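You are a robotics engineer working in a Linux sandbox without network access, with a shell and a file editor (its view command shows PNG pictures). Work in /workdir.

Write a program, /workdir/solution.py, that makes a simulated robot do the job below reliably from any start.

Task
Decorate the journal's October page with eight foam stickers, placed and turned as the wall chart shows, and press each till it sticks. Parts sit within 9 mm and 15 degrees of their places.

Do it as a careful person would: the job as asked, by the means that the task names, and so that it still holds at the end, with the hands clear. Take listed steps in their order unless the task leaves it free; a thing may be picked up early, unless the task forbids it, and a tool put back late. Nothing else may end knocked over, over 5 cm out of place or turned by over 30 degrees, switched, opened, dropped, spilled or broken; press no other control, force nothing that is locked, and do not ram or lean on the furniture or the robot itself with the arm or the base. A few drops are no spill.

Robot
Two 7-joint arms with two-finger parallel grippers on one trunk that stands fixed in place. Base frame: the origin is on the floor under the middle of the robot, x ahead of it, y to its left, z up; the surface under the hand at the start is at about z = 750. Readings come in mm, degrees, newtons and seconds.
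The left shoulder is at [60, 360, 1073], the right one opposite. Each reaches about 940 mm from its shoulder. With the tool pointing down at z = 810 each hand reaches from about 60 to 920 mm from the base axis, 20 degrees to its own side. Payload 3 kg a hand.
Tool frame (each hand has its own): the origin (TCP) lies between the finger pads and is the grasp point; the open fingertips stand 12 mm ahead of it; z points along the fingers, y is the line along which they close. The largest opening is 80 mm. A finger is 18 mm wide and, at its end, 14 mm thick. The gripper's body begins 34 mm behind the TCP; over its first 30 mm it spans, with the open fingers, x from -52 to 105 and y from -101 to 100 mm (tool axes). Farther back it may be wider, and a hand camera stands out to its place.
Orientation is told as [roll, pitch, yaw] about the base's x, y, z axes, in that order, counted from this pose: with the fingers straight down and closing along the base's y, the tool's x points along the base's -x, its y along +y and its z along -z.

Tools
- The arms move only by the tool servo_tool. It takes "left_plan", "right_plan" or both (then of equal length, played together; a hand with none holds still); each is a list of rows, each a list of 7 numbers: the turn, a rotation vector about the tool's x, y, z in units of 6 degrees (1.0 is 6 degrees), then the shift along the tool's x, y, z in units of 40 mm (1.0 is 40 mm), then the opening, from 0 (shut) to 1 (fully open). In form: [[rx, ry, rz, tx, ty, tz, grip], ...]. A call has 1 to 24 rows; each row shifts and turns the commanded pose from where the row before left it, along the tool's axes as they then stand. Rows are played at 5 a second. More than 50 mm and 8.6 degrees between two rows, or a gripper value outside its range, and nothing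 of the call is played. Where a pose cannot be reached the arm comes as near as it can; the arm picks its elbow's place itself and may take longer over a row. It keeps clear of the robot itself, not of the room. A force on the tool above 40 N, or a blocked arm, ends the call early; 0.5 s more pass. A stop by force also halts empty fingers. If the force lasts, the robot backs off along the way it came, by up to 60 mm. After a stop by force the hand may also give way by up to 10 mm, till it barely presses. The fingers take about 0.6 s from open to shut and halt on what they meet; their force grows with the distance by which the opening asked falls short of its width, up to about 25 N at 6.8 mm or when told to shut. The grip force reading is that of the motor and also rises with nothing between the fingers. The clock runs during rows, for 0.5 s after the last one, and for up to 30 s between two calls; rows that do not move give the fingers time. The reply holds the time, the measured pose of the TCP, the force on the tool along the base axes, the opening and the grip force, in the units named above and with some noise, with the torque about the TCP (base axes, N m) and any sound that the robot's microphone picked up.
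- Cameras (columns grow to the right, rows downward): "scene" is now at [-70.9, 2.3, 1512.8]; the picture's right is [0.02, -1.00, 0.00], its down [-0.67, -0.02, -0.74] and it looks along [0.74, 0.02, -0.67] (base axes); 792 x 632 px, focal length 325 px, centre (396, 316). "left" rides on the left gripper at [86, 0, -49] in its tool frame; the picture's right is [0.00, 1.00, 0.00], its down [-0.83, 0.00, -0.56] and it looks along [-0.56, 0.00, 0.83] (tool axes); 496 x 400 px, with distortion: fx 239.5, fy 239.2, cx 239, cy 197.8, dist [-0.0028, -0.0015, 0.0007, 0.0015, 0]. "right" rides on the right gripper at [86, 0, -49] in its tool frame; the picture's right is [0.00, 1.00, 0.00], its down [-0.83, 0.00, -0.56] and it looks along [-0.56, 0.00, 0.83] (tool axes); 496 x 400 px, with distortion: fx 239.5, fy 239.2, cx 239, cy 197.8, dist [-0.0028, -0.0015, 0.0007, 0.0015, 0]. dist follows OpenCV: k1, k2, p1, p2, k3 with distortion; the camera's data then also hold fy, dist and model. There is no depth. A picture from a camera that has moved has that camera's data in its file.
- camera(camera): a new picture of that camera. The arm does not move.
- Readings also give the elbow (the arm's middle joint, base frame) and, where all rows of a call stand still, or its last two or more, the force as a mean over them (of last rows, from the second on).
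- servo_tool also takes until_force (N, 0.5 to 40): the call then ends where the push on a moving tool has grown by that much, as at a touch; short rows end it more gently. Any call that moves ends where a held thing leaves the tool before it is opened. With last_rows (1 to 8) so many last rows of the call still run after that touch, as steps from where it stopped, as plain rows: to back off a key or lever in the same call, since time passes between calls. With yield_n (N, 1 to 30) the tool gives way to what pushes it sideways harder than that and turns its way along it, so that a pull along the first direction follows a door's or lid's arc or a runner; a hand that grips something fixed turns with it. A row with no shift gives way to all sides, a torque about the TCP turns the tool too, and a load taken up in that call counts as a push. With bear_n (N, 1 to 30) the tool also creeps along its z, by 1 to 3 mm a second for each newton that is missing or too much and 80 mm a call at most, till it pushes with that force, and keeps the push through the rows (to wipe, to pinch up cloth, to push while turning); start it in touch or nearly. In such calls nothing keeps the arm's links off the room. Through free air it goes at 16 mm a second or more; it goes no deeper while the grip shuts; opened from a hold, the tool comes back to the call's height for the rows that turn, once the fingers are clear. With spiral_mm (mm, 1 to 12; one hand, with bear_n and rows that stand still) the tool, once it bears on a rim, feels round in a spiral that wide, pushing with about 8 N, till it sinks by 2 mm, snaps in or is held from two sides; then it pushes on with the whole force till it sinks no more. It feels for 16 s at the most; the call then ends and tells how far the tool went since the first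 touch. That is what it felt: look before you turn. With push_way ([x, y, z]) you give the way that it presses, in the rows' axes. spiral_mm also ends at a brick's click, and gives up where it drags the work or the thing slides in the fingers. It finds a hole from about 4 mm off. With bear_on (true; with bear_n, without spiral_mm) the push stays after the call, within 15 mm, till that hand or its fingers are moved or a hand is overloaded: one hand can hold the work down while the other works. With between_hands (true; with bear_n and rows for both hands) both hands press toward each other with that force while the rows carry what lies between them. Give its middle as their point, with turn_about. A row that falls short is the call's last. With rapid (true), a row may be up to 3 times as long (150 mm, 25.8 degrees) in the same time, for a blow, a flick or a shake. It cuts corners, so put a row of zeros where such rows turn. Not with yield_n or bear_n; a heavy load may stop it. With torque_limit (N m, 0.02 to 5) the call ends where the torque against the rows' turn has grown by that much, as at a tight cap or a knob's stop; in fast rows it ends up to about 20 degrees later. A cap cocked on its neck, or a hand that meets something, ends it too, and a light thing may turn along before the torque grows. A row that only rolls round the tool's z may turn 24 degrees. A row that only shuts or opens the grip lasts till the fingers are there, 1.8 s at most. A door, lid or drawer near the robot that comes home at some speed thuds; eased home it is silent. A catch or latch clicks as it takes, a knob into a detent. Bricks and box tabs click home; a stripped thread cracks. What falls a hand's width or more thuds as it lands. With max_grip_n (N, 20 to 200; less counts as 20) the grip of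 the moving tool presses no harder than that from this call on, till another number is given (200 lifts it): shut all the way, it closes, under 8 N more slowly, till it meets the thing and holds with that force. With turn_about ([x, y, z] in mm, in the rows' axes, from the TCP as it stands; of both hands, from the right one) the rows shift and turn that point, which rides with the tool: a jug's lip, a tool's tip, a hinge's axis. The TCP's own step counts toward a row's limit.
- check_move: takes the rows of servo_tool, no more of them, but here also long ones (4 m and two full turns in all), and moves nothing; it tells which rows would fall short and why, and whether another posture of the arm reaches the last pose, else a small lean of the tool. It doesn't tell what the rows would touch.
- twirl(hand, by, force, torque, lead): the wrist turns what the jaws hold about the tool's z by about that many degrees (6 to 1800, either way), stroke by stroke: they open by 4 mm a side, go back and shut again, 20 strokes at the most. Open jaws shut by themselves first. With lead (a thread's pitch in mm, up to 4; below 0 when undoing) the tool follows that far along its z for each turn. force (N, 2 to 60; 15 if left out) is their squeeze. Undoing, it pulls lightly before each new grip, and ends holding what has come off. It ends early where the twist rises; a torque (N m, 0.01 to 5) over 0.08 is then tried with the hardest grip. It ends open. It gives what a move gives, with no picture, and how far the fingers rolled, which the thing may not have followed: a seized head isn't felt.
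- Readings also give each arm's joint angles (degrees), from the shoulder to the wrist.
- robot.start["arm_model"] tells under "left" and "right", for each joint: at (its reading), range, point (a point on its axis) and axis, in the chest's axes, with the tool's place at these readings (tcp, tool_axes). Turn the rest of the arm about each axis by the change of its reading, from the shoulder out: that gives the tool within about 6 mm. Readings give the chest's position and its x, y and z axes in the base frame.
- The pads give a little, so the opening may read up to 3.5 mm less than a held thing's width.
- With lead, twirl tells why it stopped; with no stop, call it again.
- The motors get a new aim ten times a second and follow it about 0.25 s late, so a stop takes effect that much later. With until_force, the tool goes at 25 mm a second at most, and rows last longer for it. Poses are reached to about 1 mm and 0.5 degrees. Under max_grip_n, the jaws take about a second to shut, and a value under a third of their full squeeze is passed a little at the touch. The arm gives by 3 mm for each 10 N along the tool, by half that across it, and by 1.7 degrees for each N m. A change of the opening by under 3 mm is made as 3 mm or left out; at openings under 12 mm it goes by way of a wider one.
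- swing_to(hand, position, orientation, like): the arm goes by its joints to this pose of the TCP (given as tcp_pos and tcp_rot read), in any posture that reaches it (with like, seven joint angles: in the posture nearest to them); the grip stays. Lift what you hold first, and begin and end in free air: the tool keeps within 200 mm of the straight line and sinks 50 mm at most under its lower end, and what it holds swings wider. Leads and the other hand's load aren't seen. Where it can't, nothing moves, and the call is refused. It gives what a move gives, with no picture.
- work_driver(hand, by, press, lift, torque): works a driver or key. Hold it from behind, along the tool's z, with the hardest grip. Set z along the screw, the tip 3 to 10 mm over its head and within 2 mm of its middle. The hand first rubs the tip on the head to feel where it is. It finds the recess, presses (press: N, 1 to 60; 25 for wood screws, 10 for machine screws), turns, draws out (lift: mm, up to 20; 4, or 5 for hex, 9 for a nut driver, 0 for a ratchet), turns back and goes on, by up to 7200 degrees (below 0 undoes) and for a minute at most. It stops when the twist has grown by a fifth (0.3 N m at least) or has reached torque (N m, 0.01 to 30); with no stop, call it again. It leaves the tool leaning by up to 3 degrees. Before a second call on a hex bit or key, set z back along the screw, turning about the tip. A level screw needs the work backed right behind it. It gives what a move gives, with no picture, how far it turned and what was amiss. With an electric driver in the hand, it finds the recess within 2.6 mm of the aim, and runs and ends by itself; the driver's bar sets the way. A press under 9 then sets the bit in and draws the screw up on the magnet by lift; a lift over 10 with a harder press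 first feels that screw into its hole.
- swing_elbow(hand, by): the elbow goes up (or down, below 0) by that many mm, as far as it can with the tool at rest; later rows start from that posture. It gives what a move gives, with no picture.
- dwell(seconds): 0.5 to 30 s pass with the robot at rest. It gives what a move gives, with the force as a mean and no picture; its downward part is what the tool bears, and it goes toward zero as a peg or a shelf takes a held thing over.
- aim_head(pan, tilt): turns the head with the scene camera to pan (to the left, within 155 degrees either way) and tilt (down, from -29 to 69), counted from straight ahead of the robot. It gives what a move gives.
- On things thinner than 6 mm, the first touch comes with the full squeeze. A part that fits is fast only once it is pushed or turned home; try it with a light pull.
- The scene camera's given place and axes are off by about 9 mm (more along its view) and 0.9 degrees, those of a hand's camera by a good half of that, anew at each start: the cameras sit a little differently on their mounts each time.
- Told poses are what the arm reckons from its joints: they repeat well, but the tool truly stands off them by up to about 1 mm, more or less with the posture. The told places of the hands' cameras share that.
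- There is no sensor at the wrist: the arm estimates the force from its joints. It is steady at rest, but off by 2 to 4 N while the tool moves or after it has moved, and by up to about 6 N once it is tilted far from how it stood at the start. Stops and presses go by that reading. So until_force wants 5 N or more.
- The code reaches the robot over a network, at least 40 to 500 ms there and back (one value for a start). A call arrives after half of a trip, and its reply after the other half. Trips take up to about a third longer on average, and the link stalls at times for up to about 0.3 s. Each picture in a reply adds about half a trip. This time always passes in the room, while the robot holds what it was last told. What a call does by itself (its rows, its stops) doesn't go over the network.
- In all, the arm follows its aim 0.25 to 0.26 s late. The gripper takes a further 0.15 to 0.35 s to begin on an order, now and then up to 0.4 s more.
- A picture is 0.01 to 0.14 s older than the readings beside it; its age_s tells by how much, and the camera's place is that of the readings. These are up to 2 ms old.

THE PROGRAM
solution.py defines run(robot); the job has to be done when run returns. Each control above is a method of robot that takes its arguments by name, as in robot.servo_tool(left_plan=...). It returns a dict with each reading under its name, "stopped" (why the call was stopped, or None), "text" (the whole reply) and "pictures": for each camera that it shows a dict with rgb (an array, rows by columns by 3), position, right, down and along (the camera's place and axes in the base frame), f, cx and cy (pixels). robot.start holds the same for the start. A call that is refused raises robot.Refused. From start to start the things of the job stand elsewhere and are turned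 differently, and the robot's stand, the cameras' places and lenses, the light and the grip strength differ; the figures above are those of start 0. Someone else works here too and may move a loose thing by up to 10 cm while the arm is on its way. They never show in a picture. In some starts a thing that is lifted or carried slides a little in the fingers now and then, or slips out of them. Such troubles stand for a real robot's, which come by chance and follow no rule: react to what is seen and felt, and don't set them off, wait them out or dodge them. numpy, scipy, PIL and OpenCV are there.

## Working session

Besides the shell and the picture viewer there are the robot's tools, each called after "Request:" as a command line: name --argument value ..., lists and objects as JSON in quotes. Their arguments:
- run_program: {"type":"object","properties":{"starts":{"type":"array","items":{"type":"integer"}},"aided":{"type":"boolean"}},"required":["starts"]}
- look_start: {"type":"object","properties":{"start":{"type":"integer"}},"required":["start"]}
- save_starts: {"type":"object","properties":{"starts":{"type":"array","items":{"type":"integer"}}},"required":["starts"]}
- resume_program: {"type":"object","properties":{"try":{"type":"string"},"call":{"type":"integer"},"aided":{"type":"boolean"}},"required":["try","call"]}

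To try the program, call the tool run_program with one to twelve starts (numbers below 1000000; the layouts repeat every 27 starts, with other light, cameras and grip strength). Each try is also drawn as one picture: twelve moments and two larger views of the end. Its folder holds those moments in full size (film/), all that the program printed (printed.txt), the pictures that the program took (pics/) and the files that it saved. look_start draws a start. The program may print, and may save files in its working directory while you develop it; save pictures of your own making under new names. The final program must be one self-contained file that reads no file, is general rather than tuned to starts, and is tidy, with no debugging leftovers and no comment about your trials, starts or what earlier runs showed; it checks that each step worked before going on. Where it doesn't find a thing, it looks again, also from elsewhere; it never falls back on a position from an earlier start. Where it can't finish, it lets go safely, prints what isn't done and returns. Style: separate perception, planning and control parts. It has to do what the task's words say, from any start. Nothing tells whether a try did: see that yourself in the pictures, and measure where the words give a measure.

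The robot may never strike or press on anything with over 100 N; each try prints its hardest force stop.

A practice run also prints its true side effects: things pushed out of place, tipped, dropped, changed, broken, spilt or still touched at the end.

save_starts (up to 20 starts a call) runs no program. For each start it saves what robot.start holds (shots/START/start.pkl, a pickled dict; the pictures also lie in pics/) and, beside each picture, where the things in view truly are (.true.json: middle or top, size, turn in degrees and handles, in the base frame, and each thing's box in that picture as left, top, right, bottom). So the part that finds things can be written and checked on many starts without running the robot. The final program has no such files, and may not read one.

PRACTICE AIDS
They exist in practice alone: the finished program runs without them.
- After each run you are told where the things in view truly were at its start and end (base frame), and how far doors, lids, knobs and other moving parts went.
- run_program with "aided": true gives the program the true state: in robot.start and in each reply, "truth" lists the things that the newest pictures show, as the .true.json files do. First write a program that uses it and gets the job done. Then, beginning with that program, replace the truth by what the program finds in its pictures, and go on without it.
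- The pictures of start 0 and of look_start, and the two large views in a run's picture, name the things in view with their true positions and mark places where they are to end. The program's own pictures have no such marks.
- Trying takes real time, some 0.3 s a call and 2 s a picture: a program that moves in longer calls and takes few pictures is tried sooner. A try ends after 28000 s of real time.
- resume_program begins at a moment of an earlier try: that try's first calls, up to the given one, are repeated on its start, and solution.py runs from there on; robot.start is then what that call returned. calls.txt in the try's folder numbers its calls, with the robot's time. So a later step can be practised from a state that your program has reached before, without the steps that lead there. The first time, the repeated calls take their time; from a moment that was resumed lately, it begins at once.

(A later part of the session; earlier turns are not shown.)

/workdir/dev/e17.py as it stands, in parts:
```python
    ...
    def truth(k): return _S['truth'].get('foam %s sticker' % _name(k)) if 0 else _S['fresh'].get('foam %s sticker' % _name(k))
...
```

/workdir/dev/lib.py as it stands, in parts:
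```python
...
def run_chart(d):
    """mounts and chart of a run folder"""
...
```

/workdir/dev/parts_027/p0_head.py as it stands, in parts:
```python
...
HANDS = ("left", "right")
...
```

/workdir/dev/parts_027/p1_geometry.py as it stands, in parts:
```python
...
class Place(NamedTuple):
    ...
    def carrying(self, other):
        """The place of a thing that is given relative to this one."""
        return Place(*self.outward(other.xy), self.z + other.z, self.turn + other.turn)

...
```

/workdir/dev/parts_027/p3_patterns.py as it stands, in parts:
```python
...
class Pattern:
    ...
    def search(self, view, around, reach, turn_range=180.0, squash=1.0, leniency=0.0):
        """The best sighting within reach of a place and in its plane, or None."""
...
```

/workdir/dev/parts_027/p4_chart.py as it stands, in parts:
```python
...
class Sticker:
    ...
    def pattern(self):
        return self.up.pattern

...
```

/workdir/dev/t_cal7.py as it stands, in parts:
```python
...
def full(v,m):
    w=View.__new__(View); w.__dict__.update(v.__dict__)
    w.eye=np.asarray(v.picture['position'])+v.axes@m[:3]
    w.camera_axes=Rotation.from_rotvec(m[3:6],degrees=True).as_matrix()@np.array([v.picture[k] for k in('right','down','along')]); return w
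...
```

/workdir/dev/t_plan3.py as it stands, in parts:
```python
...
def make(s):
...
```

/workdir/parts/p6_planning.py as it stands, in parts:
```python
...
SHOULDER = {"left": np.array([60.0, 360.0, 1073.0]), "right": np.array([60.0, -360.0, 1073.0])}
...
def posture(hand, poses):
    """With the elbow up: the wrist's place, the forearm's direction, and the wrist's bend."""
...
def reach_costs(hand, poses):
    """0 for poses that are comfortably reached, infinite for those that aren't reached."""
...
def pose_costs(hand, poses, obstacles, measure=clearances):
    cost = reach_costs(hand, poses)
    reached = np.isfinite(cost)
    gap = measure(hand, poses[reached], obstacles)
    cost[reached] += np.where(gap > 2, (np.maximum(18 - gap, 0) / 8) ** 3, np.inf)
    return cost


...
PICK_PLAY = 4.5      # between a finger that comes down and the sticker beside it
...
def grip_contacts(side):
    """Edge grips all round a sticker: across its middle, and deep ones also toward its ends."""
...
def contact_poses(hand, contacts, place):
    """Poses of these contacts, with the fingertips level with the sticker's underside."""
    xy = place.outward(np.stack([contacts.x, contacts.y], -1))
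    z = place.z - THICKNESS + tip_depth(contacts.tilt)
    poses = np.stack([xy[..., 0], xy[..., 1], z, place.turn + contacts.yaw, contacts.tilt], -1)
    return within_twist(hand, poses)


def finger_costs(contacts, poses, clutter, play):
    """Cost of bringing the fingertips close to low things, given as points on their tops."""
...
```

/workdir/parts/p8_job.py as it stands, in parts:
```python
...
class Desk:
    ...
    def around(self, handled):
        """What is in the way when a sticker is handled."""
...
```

View /workdir/view/m1.png

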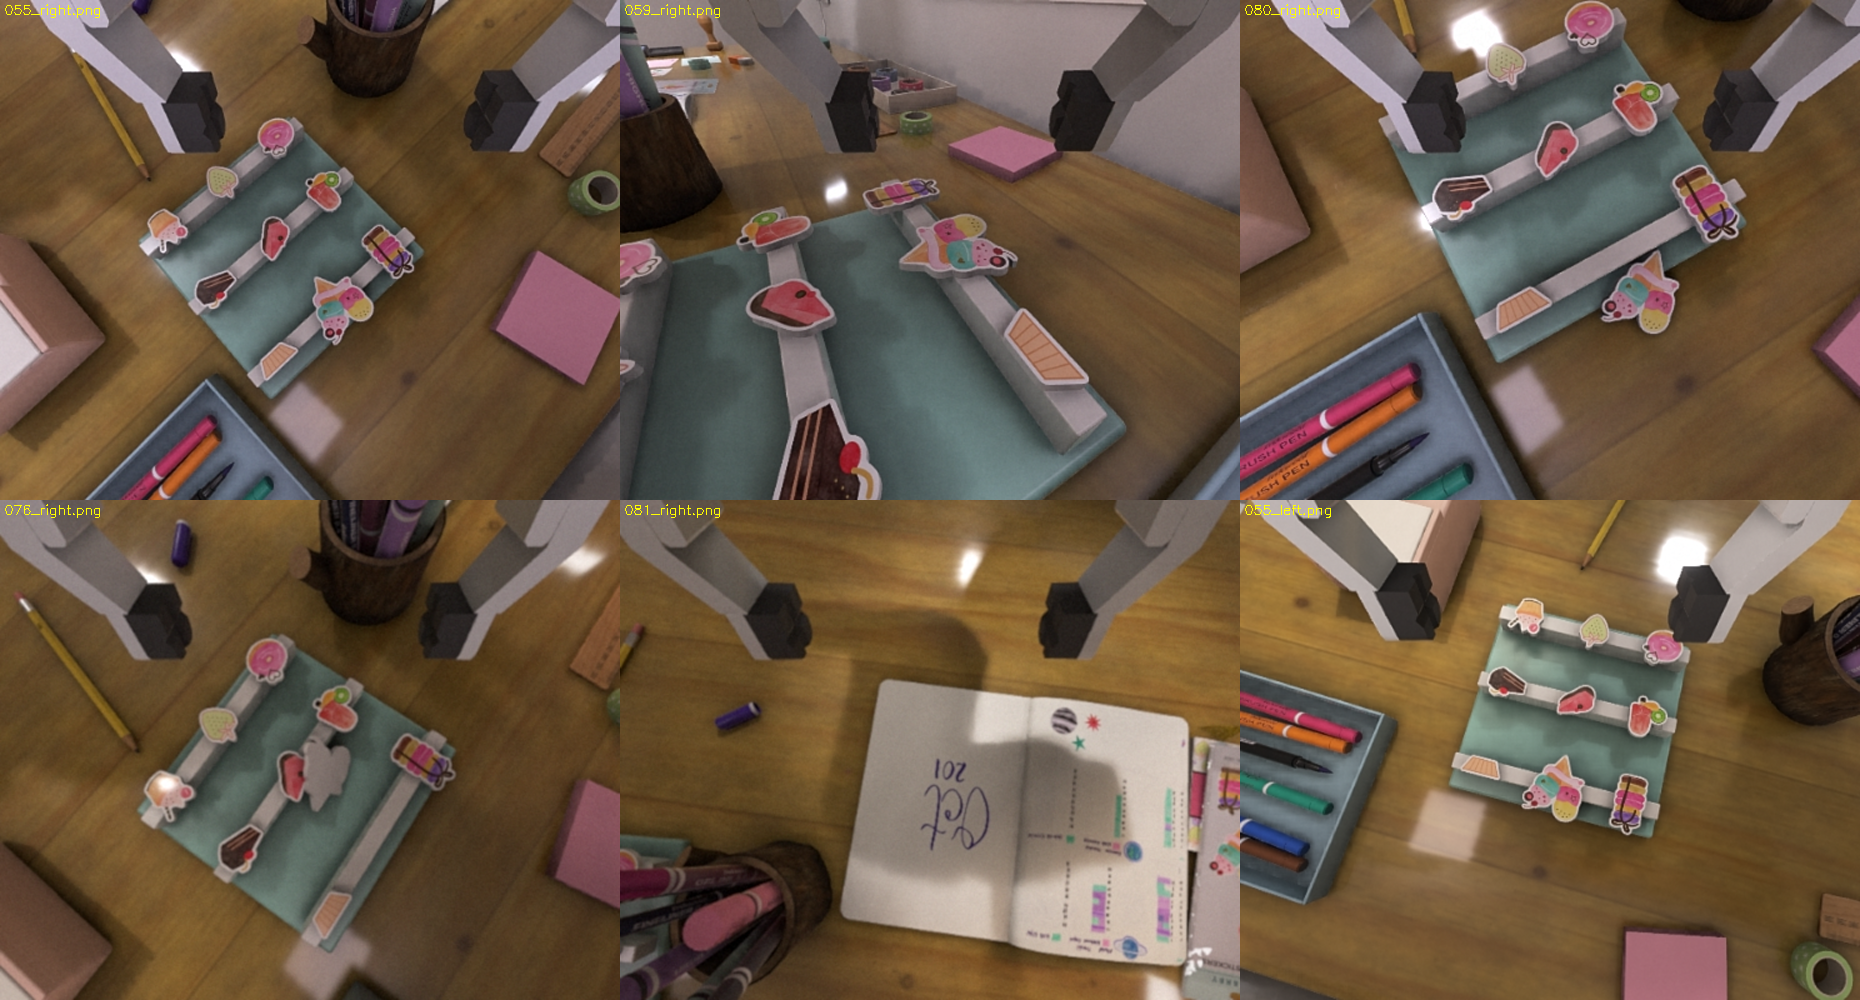

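```bash
cd /workdir && cat dev/grips.py; python3 dev/grips.py 023 024 025 026 027 028 2>&1 | cut -c1-200 | head -70
```

```text
import sys,re,glob
# every pick of some runs: sticker, source z, grip, outcome
rows=[]
for run in sys.argv[1:]:
  for d in sorted(glob.glob('/workdir/runs/%s_*'%run)):
    try: L=open(d+'/log.txt').read().split('\n')
    except: continue
    cur=None
    for l in L:
        m=re.search(r' pick (left|right) ([a-z ]+) (<.*>)',l)
        if m: cur=dict(d=d[-14:],t=l.split()[0],hand=m[1],name=m[2],grip=m[3],src='',res='ok',sq='',held=''); rows.append(cur); continue
        if cur is None: continue
        m=re.search(r'last_look .* -> \((.*?)\).*err\(hand axes\) (\[.*?\])',l)
        if m and not cur['src']: cur['src']=m[1]; cur['err']=re.sub(' +',' ',m[2])
        m=re.search(r' grip .*open ([\d.]+) asked ([\d.]+) sq ([\d.]+)',l)
        if m: cur['sq']='%s/%s'%(m[1],m[3])
        m=re.search(r'grip_as_held .* -> (<.*?>)',l)
        if m: cur['held']=' '.join(m[1][1:].split()[:3])
        m=re.search(r'!! (pick|lay|topple|transfer) \w+ (.*)',l)
        if m: cur['res']=m[1]+':'+m[2][-0:][:28]; cur=None
        elif 'bring_to_goal' in l or ' fasten' in l: cur=None
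rows.sort(key=lambda r:(r['name'],float(r['src'].split()[2])<775 if r['src'] else 0,float(re.search(r'yaw(-?\d+)',r['grip'])[1])))
for r in rows: print(r['d'][:3]+r['d'][-5:],r['t'],r['name'][:6],r['hand'][0],r['grip'],' '.join(r['src'].split()[2:]),r.get('err',''),r['sq'],'|',r['held'],'|',r['res'])
/02t1020 827.8 cheese l <x3.0 y0.5 yaw6 t0 d0.0 o27.6 w27.6 c9.7>    |  | pick:a finger came down on someth
ns/art21 266.4 cheese r <x0.6 y-1.0 yaw48 t-14 d0.0 o33.8 w33.8 c2.3>   30.1/3.6 |  | ok
ns/art24 304.4 cheese r <x0.8 y-0.7 yaw48 t-8 d0.0 o33.5 w33.5 c1.3>   29.4/4.3 |  | ok
unstart3 687.4 cheese r <x-2.2 y-4.1 yaw48 t-8 d0.0 o34.1 w34.1 c1.9>   29.9/3.4 |  | ok
unstart3 780.2 cheese r <x-2.3 y-4.0 yaw48 t0 d0.0 o21.5 w21.5 c0.5>    |  | pick:it wasn't where it had been 
/02t1019 1164.6 cheese l <x0.9 y-0.8 yaw48 t0 d0.0 o36.3 w33.8 c1.0>    |  | pick:it wasn't where it had been 
/02t1020 1299.4 cheese r <x-2.3 y-3.9 yaw48 t0 d0.0 o21.1 w21.1 c0.4>   17.4/6.7 |  | ok
ns/art10 305.0 cheese r <x0.4 y-0.4 yaw54 t-20 d0.0 o21.8 w21.4 c3.2>   18.0/3.6 |  | ok
/02t1021 622.0 cheese r <x-0.6 y1.4 yaw126 t0 d0.0 o21.5 w21.4 c1.2> 782.0 0.3 [-0.6 -0.9] 17.9/5.2 | x-1.9 y1.5 yaw130 | ok
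/02t1001 578.7 cheese r <x-2.2 y4.0 yaw132 t0 d0.0 o21.4 w21.4 c0.6> 782.0 -1.4 [-1.3 -0.8] 17.7/5.9 | x-4.3 y5.3 yaw133 | ok
/02t1002 759.8 cheese r <x-2.3 y3.9 yaw132 t0 d0.0 o21.2 w21.1 c0.5> 782.0 0.4 [ 0.3 -0.2] 17.2/6.3 | x-3.4 y4.0 yaw134 | ok
/02t1004 572.0 cheese r <x-0.2 y1.8 yaw132 t0 d0.0 o21.3 w21.3 c0.4> 782.0 -0.3 [-1.3 0.6] 15.6/9.9 | x-1.8 y2.8 yaw132 | ok
/02t1005 671.6 cheese r <x-0.3 y1.7 yaw132 t0 d0.0 o21.2 w21.2 c0.3> 782.0 6.4 [-0.1 0.4] 17.9/5.4 | x-0.8 y2.3 yaw133 | ok
/02t1006 664.5 cheese r <x-0.3 y1.7 yaw132 t0 d0.0 o21.3 w21.3 c0.4> 782.0 1.8 [-0.7 0.2] 18.0/4.0 | x-1.9 y3.0 yaw133 | ok
/02t1008 648.6 cheese r <x-2.2 y4.0 yaw132 t0 d0.0 o21.3 w21.3 c0.6> 782.0 17.9 [-2.6 1.9] 17.6/4.0 | x-3.6 y4.2 yaw133 | ok
/02t1010 771.8 cheese r <x-0.3 y1.8 yaw132 t0 d0.0 o21.5 w21.5 c0.4> 782.0 -11.7 [-1. -0.4] 17.9/4.9 | x-1.4 y2.2 yaw133 | ok
/02t1012 815.0 cheese r <x-1.3 y2.8 yaw132 t0 d0.0 o21.2 w21.2 c0.4> 782.0 3.0 [ 1.8 -0.7] 17.8/3.9 | x-4.3 y3.9 yaw133 | ok
/02t1014 703.1 cheese r <x-1.3 y2.8 yaw132 t8 d0.0 o21.1 w21.1 c0.5> 782.0 5.3 [ 0. -2.] 17.3/6.4 | x-2.2 y2.2 yaw133 | ok
/02t1016 626.5 cheese r <x-0.2 y1.8 yaw132 t0 d0.0 o21.3 w21.3 c0.5> 782.0 -1.1 [-1.6 -0.4] 18.0/5.3 | x-1.9 y2.9 yaw133 | ok
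ns/art24 473.4 cheese r <x-2.0 y3.7 yaw132 t-14 d0.0 o24.7 w21.1 c1.8>    |  | pick:it wasn't where it had been 
unstart3 807.2 cheese l <x-0.9 y2.7 yaw132 t-14 d0.0 o34.1 w34.1 c2.5>   29.9/3.9 |  | ok
/02t1017 586.4 cheese r <x-2.3 y4.0 yaw132 t0 d0.0 o21.1 w21.1 c0.4> 782.0 3.9 [-1. 0.6] 17.6/4.5 | x-5.6 y7.0 yaw134 | ok
/02t1018 618.1 cheese r <x-2.3 y4.0 yaw132 t0 d0.0 o21.0 w21.0 c0.4> 782.0 -16.1 [-1.1 -0.8] 17.5/4.9 | x-3.0 y4.0 yaw133 | ok
/02t1019 619.3 cheese r <x-2.3 y4.0 yaw132 t0 d0.0 o21.3 w21.3 c0.5> 782.0 12.4 [-0.3 -1.1] 17.4/4.9 | x-3.0 y3.7 yaw134 | ok
/02t1022 690.5 cheese r <x-2.3 y4.0 yaw132 t0 d0.0 o21.1 w21.1 c0.4> 782.0 -0.3 [-0.1 -0.6] 17.2/5.9 | x-3.4 y4.6 yaw133 | ok
/02t1023 611.2 cheese r <x-2.3 y4.0 yaw132 t0 d0.0 o21.3 w21.3 c0.4> 782.0 1.4 [-1.6 -0.8] 18.1/3.8 | x-2.8 y3.6 yaw135 | ok
/02t1024 595.1 cheese r <x-2.3 y4.0 yaw132 t0 d0.0 o21.2 w21.2 c0.4> 782.0 6.9 [-1. 1.] 18.1/4.7 | x-2.7 y3.0 yaw133 | ok
/02t1025 773.0 cheese r <x-2.3 y4.0 yaw132 t0 d0.0 o21.0 w21.0 c0.4> 782.0 -3.2 [-0.8 0.2] 17.7/5.0 | x-2.7 y2.6 yaw134 | ok
/02t1026 587.9 cheese r <x-2.3 y4.0 yaw132 t0 d0.0 o21.0 w21.0 c0.4> 782.0 -8.8 [-0.1 -0.2] 20.0/1.2 |  | lay:it slipped out of the finger
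/02t1089 670.2 cheese r <x-2.3 y4.0 yaw132 t0 d0.0 o21.5 w21.5 c0.4> 782.0 17.7 [-0.1 -0.7] 18.0/3.9 | x-3.0 y3.8 yaw131 | ok
/02t1020 778.8 cheese l <x1.6 y0.5 yaw174 t0 d0.0 o28.6 w28.6 c8.3>    |  | pick:a finger came down on someth
/02t1020 882.7 cheese l <x3.0 y0.4 yaw174 t-8 d0.0 o28.6 w28.6 c8.6>    |  | pick:a finger came down on someth
/02t1020 1241.2 cheese r <x4.4 y0.7 yaw186 t-8 d0.0 o27.6 w27.6 c10.0>   23.4/5.1 |  | ok
unstart9 181.6 cheese r <x-2.0 y-3.6 yaw228 t-25 d0.0 o21.1 w21.1 c4.0>   17.4/7.5 |  | ok
ns/art10 178.1 cheese r <x-2.0 y-3.8 yaw228 t-14 d0.0 o21.3 w21.3 c1.9>   17.7/4.7 |  | ok
ns/art10 247.7 cheese r <x0.9 y-0.9 yaw228 t-8 d0.0 o33.8 w33.8 c1.3>   30.3/2.8 |  | ok
ns/art21 385.6 cheese r <x-1.3 y-2.9 yaw228 t-8 d0.0 o23.5 w21.1 c0.6>   17.9/4.3 |  | ok
ns/art24 422.3 cheese l <x-1.3 y-2.9 yaw228 t-8 d0.0 o21.1 w21.1 c0.6>   17.7/5.5 |  | ok
/02t1020 741.5 cheese l <x-1.1 y-3.0 yaw228 t0 d0.0 o33.8 w33.7 c1.4> 782.0 2.9 [ 1.3 -0.6] 25.6/0.1 |  | pick:the fingers didn't get hold 
/02t1024 857.0 cheese l <x-0.2 y-1.9 yaw228 t0 d0.0 o33.8 w33.8 c1.4>    |  | pick:it wasn't where it had been 
/02t1007 528.3 cheese l <x-1.3 y2.8 yaw312 t-8 d0.0 o21.0 w21.0 c0.6> 782.0 -2.6 [ 1.4 -0.6] 18.1/3.7 | x1.2 y-1.3 yaw-47 | ok
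/02t1009 1132.3 cheese l <x-2.3 y4.0 yaw312 t0 d0.0 o21.0 w21.0 c0.5> 782.0 -7.2 [2.2 0.9] 17.7/3.8 | x-1.0 y0.7 yaw-47 | ok
/02t1011 591.5 cheese l <x-1.3 y2.8 yaw312 t-8 d0.0 o21.2 w21.2 c0.6> 782.0 -3.5 [ 2. -0.3] 17.7/5.2 | x-1.3 y2.8 yaw312 | ok
/02t1013 633.1 cheese l <x-1.2 y2.9 yaw312 t-8 d0.0 o21.3 w21.3 c0.8> 782.0 -0.1 [1.4 0.6] 17.6/4.8 | x-1.1 y0.5 yaw-45 | ok
/02t1015 646.8 cheese l <x-1.2 y2.9 yaw312 t-8 d0.0 o21.3 w21.3 c0.7> 782.0 -3.0 [ 1.2 -0.8] 17.3/5.4 | x-1.2 y2.9 yaw312 | ok
ns/art10 146.0 cheese l <x-0.6 y2.1 yaw312 t-25 d0.0 o21.1 w21.0 c4.0>   17.3/4.9 |  | ok
unstart6 564.1 cheese r <x-0.7 y2.1 yaw312 t-25 d0.0 o21.3 w21.3 c4.0>   17.8/5.6 |  | ok
unstart9 128.0 cheese r <x-0.7 y2.1 yaw312 t-25 d0.0 o21.1 w21.1 c4.0>   17.7/6.4 |  | ok
ns/art10 110.8 cheese l <x-2.3 y4.0 yaw312 t0 d0.0 o21.1 w21.0 c0.4>   17.9/3.7 |  | ok
ns/art10 111.2 cheese l <x-2.2 y4.1 yaw312 t0 d0.0 o21.3 w21.3 c0.4>   17.7/4.6 |  | ok
ns/art14 516.6 cheese l <x-3.3 y5.1 yaw312 t-8 d0.0 o21.1 w21.1 c0.7>   18.1/4.7 | x-1.9 y2.6 yaw-48 | ok
ns/art14 561.4 cheese l <x-0.4 y1.9 yaw312 t-20 d0.0 o21.1 w21.1 c2.8>   18.1/4.7 |  | ok
ns/art21 312.8 cheese r <x-1.2 y3.0 yaw312 t0 d0.0 o36.5 w33.8 c1.5>   29.8/3.6 |  | ok
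ns/art21 361.8 cheese r <x0.6 y1.0 yaw312 t-14 d0.0 o36.7 w33.8 c2.3>    |  | pick:it wasn't where it had been 
ns/art24 355.5 cheese l <x-0.4 y1.9 yaw312 t-20 d0.0 o21.1 w21.1 c2.8>   17.9/4.6 |  | ok
unstart3 733.3 cheese r <x-1.5 y3.2 yaw312 t-14 d0.0 o21.5 w21.5 c1.8>   17.9/3.6 |  | ok
/02t1020 704.8 cheese l <x-2.3 y3.9 yaw312 t0 d0.0 o21.1 w21.1 c0.4> 782.0 0.8 [ 0.4 -0.6]  |  | pick:a finger came down on someth
/02t1094 596.8 cheese l <x-3.3 y5.1 yaw312 t-8 d0.0 o21.1 w21.1 c0.7> 782.0 0.6 [2.5 0.6] 17.5/4.5 | x-2.9 y3.9 yaw-46 | ok
/02t1024 1071.8 cheese l <x-0.2 y-1.9 yaw48 t8 d0.0 o33.8 w33.8 c1.6> 761.0 13.1 [ 1.7 -0.5] 25.6/0.2 |  | pick:the fingers didn't get hold 
unstart6 619.5 cheese r <x-1.4 y2.8 yaw132 t0 d0.0 o21.3 w21.2 c0.5> 754.0 9.3 [-1.1 -1.6] 17.8/5.5 | x-1.6 y2.2 yaw133 | ok
unstart9 227.9 cheese r <x-1.3 y2.8 yaw132 t0 d0.0 o21.1 w21.1 c0.5> 754.0 -83.2 [-1.5 1.2] 17.7/5.8 | x-0.9 y1.2 yaw133 | ok
/02t1019 937.2 cheese r <x-1.2 y2.8 yaw132 t32 d0.0 o23.9 w21.3 c3.9> 756.9 1.5 lean -10 -8 [ 2. -0.8]  |  | pick:a finger came down on someth
ns/art10 274.7 cheese l <x-0.1 y-1.9 yaw228 t0 d0.0 o33.8 w33.8 c1.4> 754.0 87.2 [ 1.3 -0.1] 30.3/2.4 | x0.0 y-0.1 yaw-117 | ok
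/02t1024 1040.6 cheese l <x1.9 y-2.8 yaw300 t14 d0.0 o22.7 w20.5 c3.1> 761.0 2.7 [0.3 0.7] 16.7/2.9 |  | lay:it slipped out of the finger
/02t1007 571.4 cheese l <x-0.3 y1.7 yaw312 t0 d0.0 o21.0 w21.0 c0.4> 761.0 1.2 [ 2. -0.4] 18.1/4.2 | x0.7 y-0.4 yaw-50 | ok
ns/art10 221.4 cheese l <x-0.3 y1.8 yaw312 t8 d0.0 o21.0 w21.0 c0.6> 754.0 87.9 [ 0.9 -0.8] 20.1/0.2 |  | pick:the fingers didn't get hold 
/02t1020 1350.5 cheese l <x-1.4 y2.9 yaw312 t8 d0.0 o21.1 w21.1 c0.5> 754.0 8.2 [ 0.2 -1.3] 17.5/5.8 | x-2.3 y2.6 yaw-46 | ok
/02t1024 1106.0 cheese l <x-4.5 y5.7 yaw318 t14 d0.0 o22.0 w21.6 c2.9> 761.0 -69.6 [-0.2 0.3] 18.2/4.1 | x-5.5 y5.1 yaw-40 | ok
/02t1001 630.3 chocol r <x-0.4 y-1.5 yaw66 t0 d5.0 o27.9 w24.9 c0.3> 782.0 18.2 [-0.6 -1.3] 20.3/7.0 | x-1.2 y-2.0 yaw64 | ok
/02t1002 812.1 chocol r <x-0.7 y-1.4 yaw72 t0 d5.0 o27.9 w24.8 c0.2> 782.0 20.4 [0.9 0.7] 20.0/6.7 | x-2.1 y-2.4 yaw70 | ok
```

```bash
cd /workdir && sed -i "s/d=d\[-14:\]/d=d.split('\/')[-1].replace('_start','.')/; s/r\['d'\]\[:3\]+r\['d'\]\[-5:\]/r['d']/" dev/grips.py && python3 dev/grips.py 023 024 028 | grep "ice cr" | grep " 782.0" | sed -E 's/ice cr //; s/ o[0-9.]+ w/ w/; s/782.0 //' | cut -c1-130; cat > dev/t_gripdraw.py <<'EOF'
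exec(open('/workdir/dev/lib.py').read())
M,(st,lett)=run_chart('/workdir/runs/024_start1011')
ims=[]
for k in st:
    S=7; im=np.full((480,480,3),255,np.uint8)
    def px(p): return np.int32(np.c_[240-p[:,1]*S,240-p[:,0]*S])
    P=k.pattern.points; im[tuple(px(P)[:,::-1].T)]=(150,150,150)
    cv2.polylines(im,[px(k.outline)],True,(0,0,255),1); ims.append(im)
cv2.imwrite('view/outl.png',np.vstack([np.hstack(ims[:4]),np.hstack(ims[4:])]))
EOF
python3 dev/t_gripdraw.py
```

```text
024.1005 94.5 r <x-1.7 y-7.6 yaw54 t-25 d2.5 w48.1 c3.4> -3.3 [-2.3 0.7] 38.6/0.1 |  | pick:the fingers didn't get hold 
024.1014 92.1 r <x-1.6 y-7.7 yaw54 t-25 d2.5 w48.4 c3.0> -4.3 [1.4 0.3] 43.2/3.2 | x-1.6 y-7.7 yaw54 | ok
023.1001 69.0 r <x-0.6 y-4.4 yaw60 t-25 d2.5 w45.5 c2.5> -11.6 [-0.4 -0.6] 41.0/6.4 | x-0.6 y-4.4 yaw60 | ok
023.1002 77.5 r <x-1.5 y-5.6 yaw60 t-25 d2.5 w44.9 c2.8> -9.5 [0.4 0.9] 40.4/5.6 | x-1.5 y-5.6 yaw60 | ok
024.1006 89.7 r <x-1.2 y-4.6 yaw60 t-20 d2.5 w45.1 c1.7> -7.8 [-1.4 -0.3] 40.0/5.5 | x-1.2 y-4.6 yaw60 | ok
024.1008 77.1 r <x-1.8 y-6.0 yaw60 t-20 d2.5 w45.1 c1.9> 8.7 [-5.6 -0.6] 35.2/0.0 |  | pick:the fingers didn't get hold 
024.1011 91.0 r <x-0.1 y-6.1 yaw60 t-14 d2.5 w48.2 c0.6> -12.7 [-2.2 1.1] 39.4/0.0 |  | pick:the fingers didn't get hold 
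024.1015 88.6 r <x1.0 y-4.1 yaw60 t-20 d2.5 w48.2 c1.5> -12.9 [-2.1 1.1] 42.5/3.9 | x1.0 y-4.1 yaw60 | ok
028.1019 74.8 r <x-2.0 y-6.1 yaw60 t-25 d5.0 w45.3 c2.9> 3.5 [-0.6 0.7] 40.3/5.4 | x-2.0 y-6.1 yaw60 | ok
028.1020 81.5 r <x-3.6 y-8.8 yaw60 t-20 d5.0 w45.4 c1.9> -7.1 [-1.2 1.1] 40.5/6.6 |  | lay:the right arm was stopped: s
028.1023 76.8 r <x-3.5 y-8.8 yaw60 t-20 d5.0 w45.8 c1.9> -8.0 [-0.6 -0.2] 41.2/5.3 | x-3.5 y-8.8 yaw60 | ok
028.1089 75.1 r <x-3.5 y-8.9 yaw60 t-20 d5.0 w45.1 c1.8> 8.2 [-0.1 -0.6] 40.5/5.7 | x-3.5 y-8.9 yaw60 | ok
028.1017 79.9 r <x-3.7 y-8.5 yaw66 t-25 d5.0 w45.6 c3.5> -5.6 [-1. 0.8] 41.0/5.7 | x-3.7 y-8.5 yaw66 | ok
028.1024 71.7 r <x-1.9 y-4.5 yaw66 t-20 d5.0 w45.5 c2.3> -2.5 [-1.2 0.8] 40.9/6.3 | x-1.9 y-4.5 yaw66 | ok
028.1025 91.1 r <x-4.3 y-9.9 yaw72 t-14 d5.0 w45.5 c1.4> -12.3 [-2.6 2.2] 35.5/0.1 |  | pick:the fingers didn't get hold 
023.1004 70.1 r <x-3.7 y-3.5 yaw90 t-14 d5.0 w45.0 c-0.2> -9.8 [-1.8 0. ] 40.3/4.7 | x-2.0 y2.0 yaw89 | ok
024.1007 80.0 r <x-3.6 y-5.0 yaw90 t-14 d5.0 w45.9 c0.0> -12.5 [-2.7 -0.7] 41.8/3.3 | x-3.0 y1.0 yaw89 | ok
024.1010 85.6 r <x-3.6 y-3.5 yaw90 t-14 d5.0 w45.8 c-0.1> -21.2 [ 0. -0.7] 41.0/5.1 | x-2.6 y4.2 yaw94 | ok
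024.1012 87.5 r <x-3.4 y-3.5 yaw90 t-14 d5.0 w45.5 c-0.1> -6.4 [2.1 0.2] 40.0/5.0 | x-3.3 y2.3 yaw89 | ok
024.1016 84.0 r <x-3.6 y-4.1 yaw90 t-8 d5.0 w45.9 c-0.5> -10.8 [-0.9 -0.2] 40.8/6.7 | x-2.4 y2.5 yaw92 | ok
028.1018 77.0 r <x-3.6 y-6.2 yaw90 t-14 d5.0 w45.9 c0.0> -25.2 [-0.5 0.7] 40.9/4.1 | x-2.3 y-2.1 yaw94 | ok
028.1021 79.4 r <x-3.6 y-4.7 yaw90 t-14 d5.0 w45.0 c-0.2> -9.1 [-0.5 -0.5] 39.7/6.1 | x-1.8 y-1.0 yaw89 | ok
028.1022 74.0 r <x-3.8 y-4.7 yaw90 t-14 d5.0 w45.5 c-0.1> -9.9 [-0.2 -0.4] 40.8/5.3 |  | lay:the right arm was stopped: s
028.1026 76.8 r <x-3.6 y-5.9 yaw90 t-20 d7.5 w45.0 c0.7> -18.6 [ 0.7 -0.8] 40.5/4.6 | x-3.6 y-5.9 yaw90 | ok
024.1013 88.5 l <x-1.1 y3.2 yaw150 t25 d2.5 w44.0 c4.9> -8.5 [0.9 0.6] 34.9/0.1 |  | pick:the fingers didn't get hold 
028.1094 155.9 l <x6.3 y0.6 yaw168 t32 d0.0 w41.3 c4.4> -8.9 [0. 1.2] 32.8/0.0 |  | pick:the fingers didn't get hold 
028.1094 109.1 l <x1.6 y0.1 yaw180 t32 d0.0 w40.4 c4.1> -8.9 [0.3 1.1] 32.6/0.1 |  | pick:the fingers didn't get hold 
024.1009 84.3 l <x-2.1 y4.1 yaw324 t-25 d2.5 w44.9 c5.4> -16.3 [1.4 1.2] 38.7/2.9 | x-2.1 y4.1 yaw324 | ok
```

View /workdir/view/outl.png

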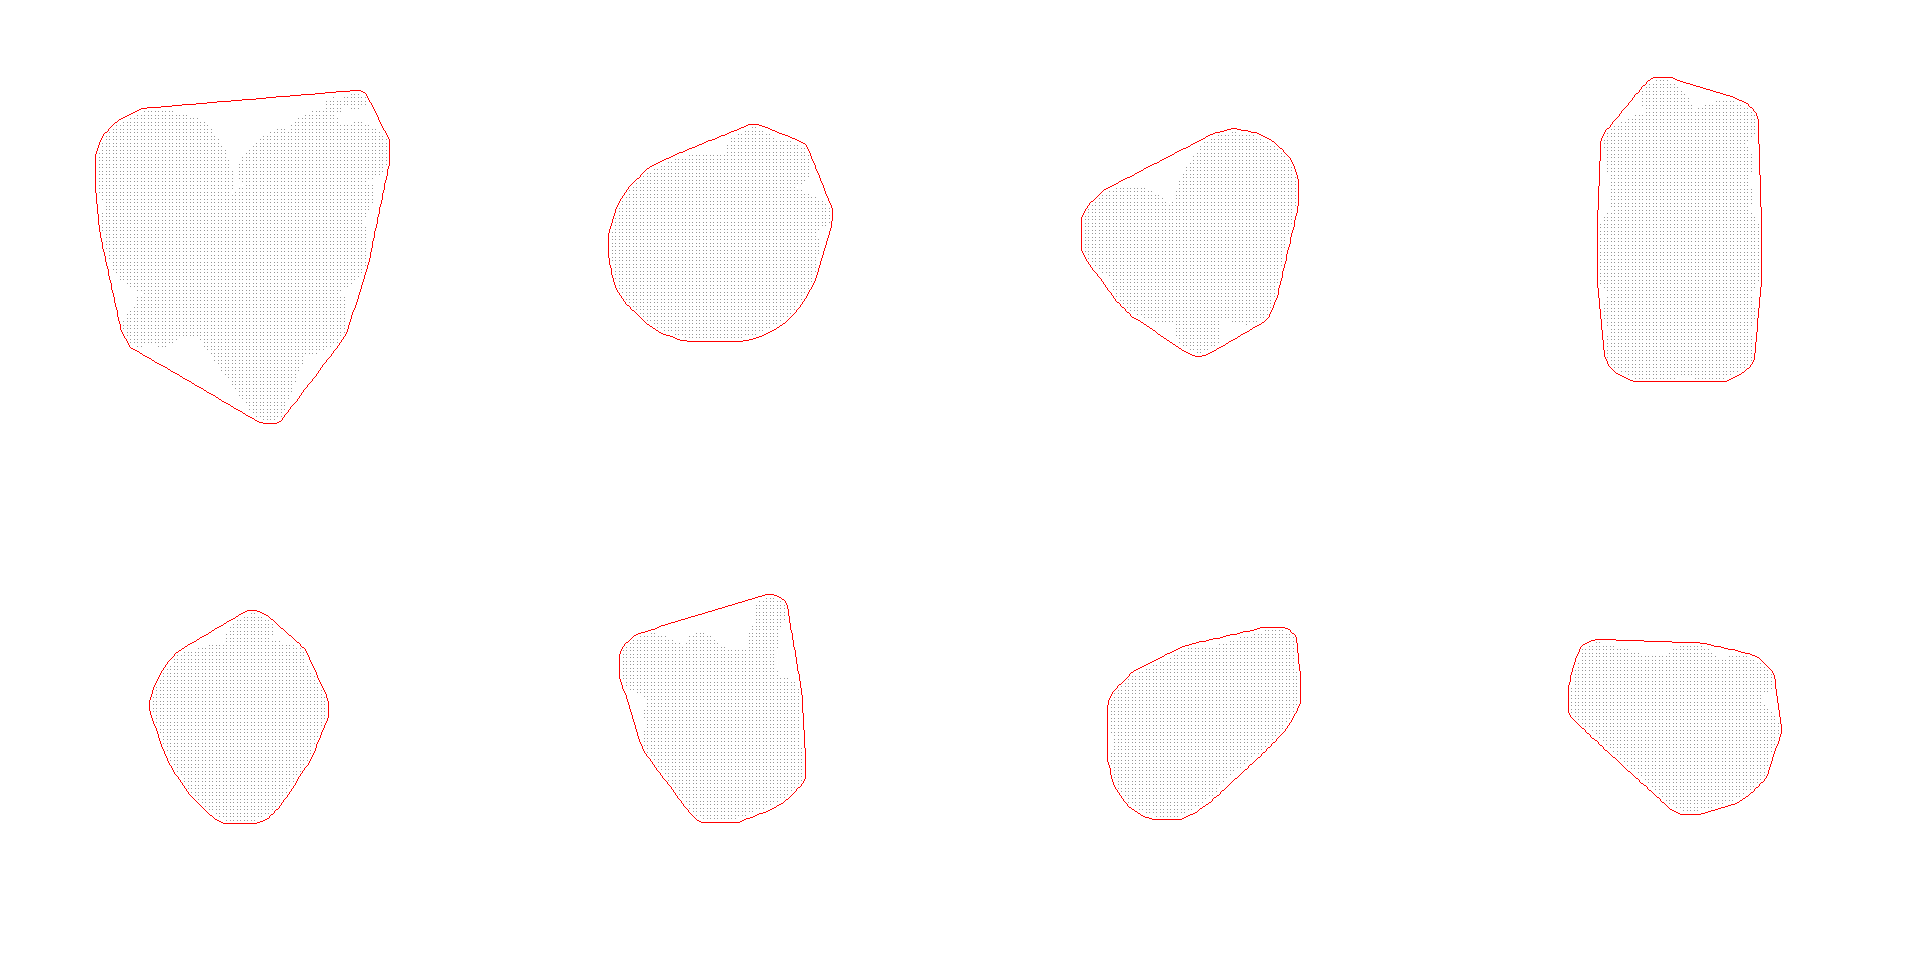

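```bash
cd /workdir && cat > dev/t_l14.py <<'EOF'
exec(open('/workdir/dev/t_plan3.py').read().split("if __name__")[0])
s,ki=int(sys.argv[1]),int(sys.argv[2])
J,d,c,yaw=make(s); D=J.desk; k=st[ki]; place=D.places[k]; print(place, D.rack.rails, D.rack.homes[k])
for o in st:
    if o is not k and len(sys.argv)>3: D.places[o]=D.page.carrying(o.goal)
g=grip_contacts(k.face); A=D.around(k)
for h in HANDS:
    P=contact_poses(h,g,place); P[:,2]-=g.depth
    r=reach_costs(h,P); pc=pose_costs(h,P,A.obstacles); f=finger_costs(g,P,A.clutter,PICK_PLAY)
    tot=g.cost+pc+np.minimum(f,12); o=[i for i in np.argsort(tot) if g.depth[i]>0][:10]
    for i in o: print(h,'x%.1f y%.1f yaw%.0f t%.0f d%.1f span%.1f w%.1f c%.1f'%tuple(g[i]),'reach %.1f pose %.1f fing %.1f'%(r[i],pc[i],f[i]))
m=(np.abs(g.yaw-180)<=12)&(g.tilt>=32)&(g.depth==5)
P=contact_poses('left',g,place); P[:,2]-=g.depth
for i in np.nonzero(m)[0]: print('x%.1f y%.1f yaw%.0f t%.0f d%.1f span%.1f w%.1f c%.1f'%tuple(g[i]),reach_costs('left',P[[i]]),finger_costs(g[[i]],P[[i]],A.clutter,PICK_PLAY), posture('left',P[[i]])[2], np.linalg.norm(posture('left',P[[i]])[0]-SHOULDER['left']))
EOF
python3 dev/t_l14.py 14 0
```

```text
Place(x=np.float64(853.8237548618519), y=np.float64(16.023527476080062), z=782.0, turn=-9.0, lean_x=0.0, lean_y=0.0) [-54.49   5.46  73.77] Place(x=np.float64(76.37976302210221), y=np.float64(-5.7854946868587085), z=4.0, turn=np.float64(-10.502412115883857), lean_x=0.0, lean_y=0.0)
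left x3.9 y0.6 yaw174 t32 d5.0 span45.2 w41.3 c2.5 reach 0.7 pose 0.9 fing 70.5
left x1.2 y0.8 yaw174 t32 d7.5 span44.9 w41.5 c2.6 reach 0.5 pose 0.9 fing 81.7
left x-0.7 y0.2 yaw180 t32 d5.0 span46.1 w40.3 c3.0 reach 0.5 pose 0.5 fing 69.6
left x-6.9 y0.2 yaw180 t25 d7.5 span44.8 w40.2 c2.4 reach 1.3 pose 1.3 fing 89.4
left x-6.4 y0.3 yaw180 t32 d7.5 span45.5 w39.8 c3.2 reach 0.1 pose 0.5 fing 83.3
left x2.0 y0.3 yaw180 t32 d2.5 span46.3 w40.0 c3.3 reach 0.6 pose 0.6 fing 55.9
left x4.4 y1.1 yaw168 t32 d7.5 span44.3 w41.3 c1.8 reach 0.8 pose 2.1 fing 82.6
left x6.6 y0.3 yaw174 t32 d2.5 span45.2 w41.1 c3.1 reach 1.0 pose 1.0 fing 55.8
left x7.4 y0.5 yaw168 t32 d7.5 span44.3 w41.3 c2.1 reach 1.1 pose 2.0 fing 81.4
left x-1.8 y0.2 yaw180 t25 d5.0 span46.2 w40.1 c2.2 reach 2.0 pose 2.0 fing 74.8
right x1.3 y-2.5 yaw222 t32 d5.0 span51.9 w49.1 c10.6 reach 2.3 pose 2.3 fing 56.4
right x0.8 y-3.4 yaw228 t40 d7.5 span52.4 w49.2 c4.5 reach 1.4 pose 8.7 fing 52.5
right x-2.6 y-0.3 yaw186 t40 d2.5 span47.2 w39.1 c9.5 reach 1.4 pose 3.7 fing 55.2
right x0.4 y-3.9 yaw228 t40 d2.5 span52.3 w48.9 c19.4 reach 1.2 pose 3.5 fing 3.0
right x-0.0 y-3.2 yaw216 t32 d7.5 span51.2 w48.4 c11.9 reach 1.8 pose 2.2 fing 73.3
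right x1.1 y-3.0 yaw228 t40 d5.0 span52.2 w49.3 c8.8 reach 1.4 pose 5.7 fing 43.1
right x-11.0 y0.4 yaw180 t40 d7.5 span44.0 w37.8 c7.3 reach 1.4 pose 8.6 fing 79.7
right x-4.5 y-0.7 yaw186 t40 d5.0 span47.6 w39.5 c10.6 reach 1.3 pose 5.5 fing 67.8
right x1.5 y-2.3 yaw222 t40 d7.5 span51.8 w49.1 c8.6 reach 1.0 pose 8.2 fing 63.7
right x0.7 y-3.0 yaw222 t40 d5.0 span52.1 w49.1 c12.4 reach 0.8 pose 5.1 fing 51.4
x5.6 y0.8 yaw168 t32 d5.0 span44.3 w41.3 c2.8 [0.83] [70.14] [22.21] 703.6595175240861
x8.6 y0.2 yaw168 t32 d5.0 span44.3 w41.3 c3.5 [1.22] [69.91] [23.33] 706.5816688730888
x4.8 y1.0 yaw168 t40 d5.0 span44.3 w41.3 c4.1 [0.23] [67.51] [8.74] 693.6982299510543
x7.7 y0.4 yaw168 t40 d5.0 span44.3 w41.3 c5.9 [0.32] [67.2] [9.61] 696.5883215195541
x3.9 y0.6 yaw174 t32 d5.0 span45.2 w41.3 c2.5 [0.73] [70.46] [22.63] 702.7866611449176
x8.4 y-0.0 yaw174 t32 d5.0 span44.8 w41.8 c3.9 [1.31] [70.33] [24.27] 707.1419599533443
x3.1 y0.7 yaw174 t40 d5.0 span45.1 w41.3 c3.7 [0.15] [65.86] [9.85] 692.8104310178608
x7.5 y0.0 yaw174 t40 d5.0 span44.8 w41.8 c5.4 [0.29] [66.27] [11.09] 697.1068767670728
x-0.7 y0.2 yaw180 t32 d5.0 span46.1 w40.3 c3.0 [0.45] [69.56] [23.27] 700.0772008656824
x9.8 y-0.4 yaw180 t32 d5.0 span45.0 w42.0 c4.6 [1.79] [64.04] [26.96] 710.0496455761706
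x-1.5 y0.2 yaw180 t40 d5.0 span46.2 w40.2 c4.1 [0.04] [66.62] [11.9] 690.1080748459732
x7.5 y-0.4 yaw180 t40 d5.0 span45.0 w42.0 c5.9 [0.33] [67.38] [14.1] 698.5363515377226
x-3.6 y-0.6 yaw186 t32 d5.0 span47.9 w39.7 c9.8 [0.43] [70.2] [25.44] 699.8442854675313
x9.9 y-0.4 yaw186 t32 d5.0 span45.5 w42.5 c4.4 [inf] [46.71] [30.15] 712.3995256059445
x-4.5 y-0.7 yaw186 t40 d5.0 span47.6 w39.5 c10.6 [0.] [67.84] [15.61] 689.8800515856548
x9.1 y-0.5 yaw186 t40 d5.0 span45.5 w42.5 c6.1 [0.66] [46.38] [18.64] 702.2003329306042
x5.7 y-1.1 yaw192 t32 d5.0 span46.1 w43.1 c12.1 [2.1] [58.2] [32.46] 711.7222966698523
x10.1 y-0.2 yaw192 t32 d5.0 span46.2 w43.1 c5.7 [inf] [38.06] [34.51] 715.5535134983248
x4.8 y-1.2 yaw192 t40 d5.0 span46.2 w43.2 c14.4 [0.6] [57.87] [22.6] 701.6245251349102
x9.3 y-0.4 yaw192 t40 d5.0 span46.3 w43.0 c7.2 [1.05] [38.32] [23.61] 705.3828193965672
```

```bash
cd /workdir && cat > dev/slips.py <<'EOF'
import sys,re,glob,json
for run in sys.argv[1:]:
  for d in sorted(glob.glob('/workdir/runs/%s_*'%run)):
    L=open(d+'/log.txt').read().split('\n'); T=[json.loads(l) for l in open(d+'/truth.txt')]
    for i,l in enumerate(L):
        m=re.search(r' pick (left|right) ([a-z ]+) <.* (yaw\S+ t\S+ d\S+)',l)
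        if m: name,grip=m[2],m[1][0]+' '+m[3]; g=None; stop=None
        m=re.search(r' grip .* pose \[(.*?)\].* sq (\S+)',l)
        if m: g=(float(l.split()[0]),[round(float(x)) for x in m[1].split()[:3]],m[2]); stop=None
        m=re.search(r'STOP.* pose \[(.*?)\]',l)
        if m: stop=(float(l.split()[0]),[round(float(x)) for x in m[1].split()[:3]])
        m=re.search(r'!! transfer \w+ (.*)',l)
        if m and 'no grip' not in l and 'been seen' not in l and 'came down' not in l and 'lies in' not in l:
            c=int(l.split()[1][1:]); land=next((t[3]['foam %s sticker'%name] for t in T if t[0]>c and 'foam %s sticker'%name in t[3]),None)
            kind='nohold' if 'get hold' in l else 'slip'
            print(d.split('/')[-1].replace('_start','.'),name[:6],grip,kind,g and g[1:],stop and '+%.0fs %s'%(stop[0]-g[0],stop[1]) if kind=='slip' else '','->',land and ([round(x) for x in land[0]],round(land[2])))
EOF
python3 dev/slips.py 023 024 028 | tr -d "'," | cut -c1-140
```

```text
Traceback (most recent call last):
  File "/workdir/dev/slips.py", line 4, in <module>
    L=open(d+'/log.txt').read().split('\n'); T=[json.loads(l) for l in open(d+'/truth.txt')]
                                                                       ~~~~^^^^^^^^^^^^^^^^
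FileNotFoundError: [Errno 2] No such file or directory: '/workdir/runs/023_start1001/truth.txt'
```

```bash
cd /workdir && ls runs/024_start1005 | head -20 | tr '\n' ' '; python3 dev/slips.py 028 | tr -d "'," | cut -c1-140; sed -i "s/T=\[json.loads(l) for l in open(d+'\/truth.txt')\]/T=[json.loads(l) for l in open(d+'\/truth.txt')] if glob.glob(d+'\/truth.txt') else []/" dev/slips.py;  python3 dev/slips.py 023 024 | tr -d "'," | grep -v nohold | cut -c1-140
```

```text
bias.txt calls.txt film film.png fin.txt log.txt pics printed.txt solution.py 028.1020 ice cr r yaw60 t-20 d5.0 slip ([819 -14 788] 6.6) +4s [774 -15 892] -> ([769 2 777] 134)
028.1020 donut l yaw294 t0 d0.0 slip ([541 262 770] 3.6) +3s [601 249 812] -> ([581 261 759] 0)
028.1020 cheese l yaw228 t0 d0.0 nohold ([752 -15 791] 0.1)  -> ([727 -21 762] 180)
028.1022 ice cr r yaw90 t-14 d5.0 slip ([818 -108 788] 5.3) +13s [537 190 786] -> ([537 189 759] 0)
028.1022 donut l yaw294 t0 d0.0 slip ([682 215 770] 2.6) None -> ([684 214 759] 0)
028.1023 donut r yaw102 t0 d5.0 slip ([747 -130 786] 6.2) +13s [600 100 784] -> ([600 99 759] 0)
028.1023 donut l yaw282 t0 d0.0 slip ([597 97 770] 2.0) None -> ([599 97 759] 0)
028.1024 cheese l yaw300 t14 d0.0 slip ([531 227 773] 2.9) None -> ([524 232 759] 0)
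028.1024 cheese l yaw48 t8 d0.0 nohold ([526 232 771] 0.2)  -> ([516 213 759] 0)
028.1025 ice cr r yaw72 t-14 d5.0 nohold ([831 -89 789] 0.1)  -> ([860 -75 761] 20)
028.1025 macaro r yaw186 t20 d0.0 nohold ([834 -24 795] 0.0)  -> ([839 -25 780] 0)
028.1026 cheese r yaw132 t0 d0.0 slip ([780 -82 790] 1.2) None -> ([525 231 759] 0)
028.1089 donut l yaw294 t-8 d0.0 slip ([686 226 771] 2.7) +4s [617 206 816] -> ([631 214 759] 0)
028.1089 macaro l yaw276 t-20 d0.0 nohold ([816 -4 794] 0.1)  -> ([810 -25 776] 40)
028.1094 ice cr l yaw180 t32 d0.0 nohold ([856 15 798] 0.1)  -> ([851 14 780] 0)
028.1094 ice cr l yaw168 t32 d0.0 nohold ([860 14 795] 0.0)  -> ([876 12 765] 38)
023.1002 donut r yaw114 t0 d0.0 slip ([752 -117 792] 3.3) +3s [727 -141 813] -> None
024.1008 cupcak l yaw66 t20 d0.0 slip ([545 202 773] 2.9) None -> None
024.1009 donut l yaw324 t8 d0.0 slip ([710 76 794] 2.6) +10s [562 311 850] -> None
024.1009 macaro l yaw0 t-14 d0.0 slip ([835 66 794] 3.8) +5s [626 58 830] -> NoneTraceback (most recent call last):
  File "/workdir/dev/slips.py", line 16, in <module>
    print(d.split('/')[-1].replace('_start','.'),name[:6],grip,kind,g and g[1:],stop and '+%.0fs %s'%(stop[0]-g[0],stop[1]) if kind=='slip' else '','->',land and ([round(x) for x in land[0]],round(land[2])))
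                                                                                                              ~^^^
TypeError: 'NoneType' object is not subscriptable
```

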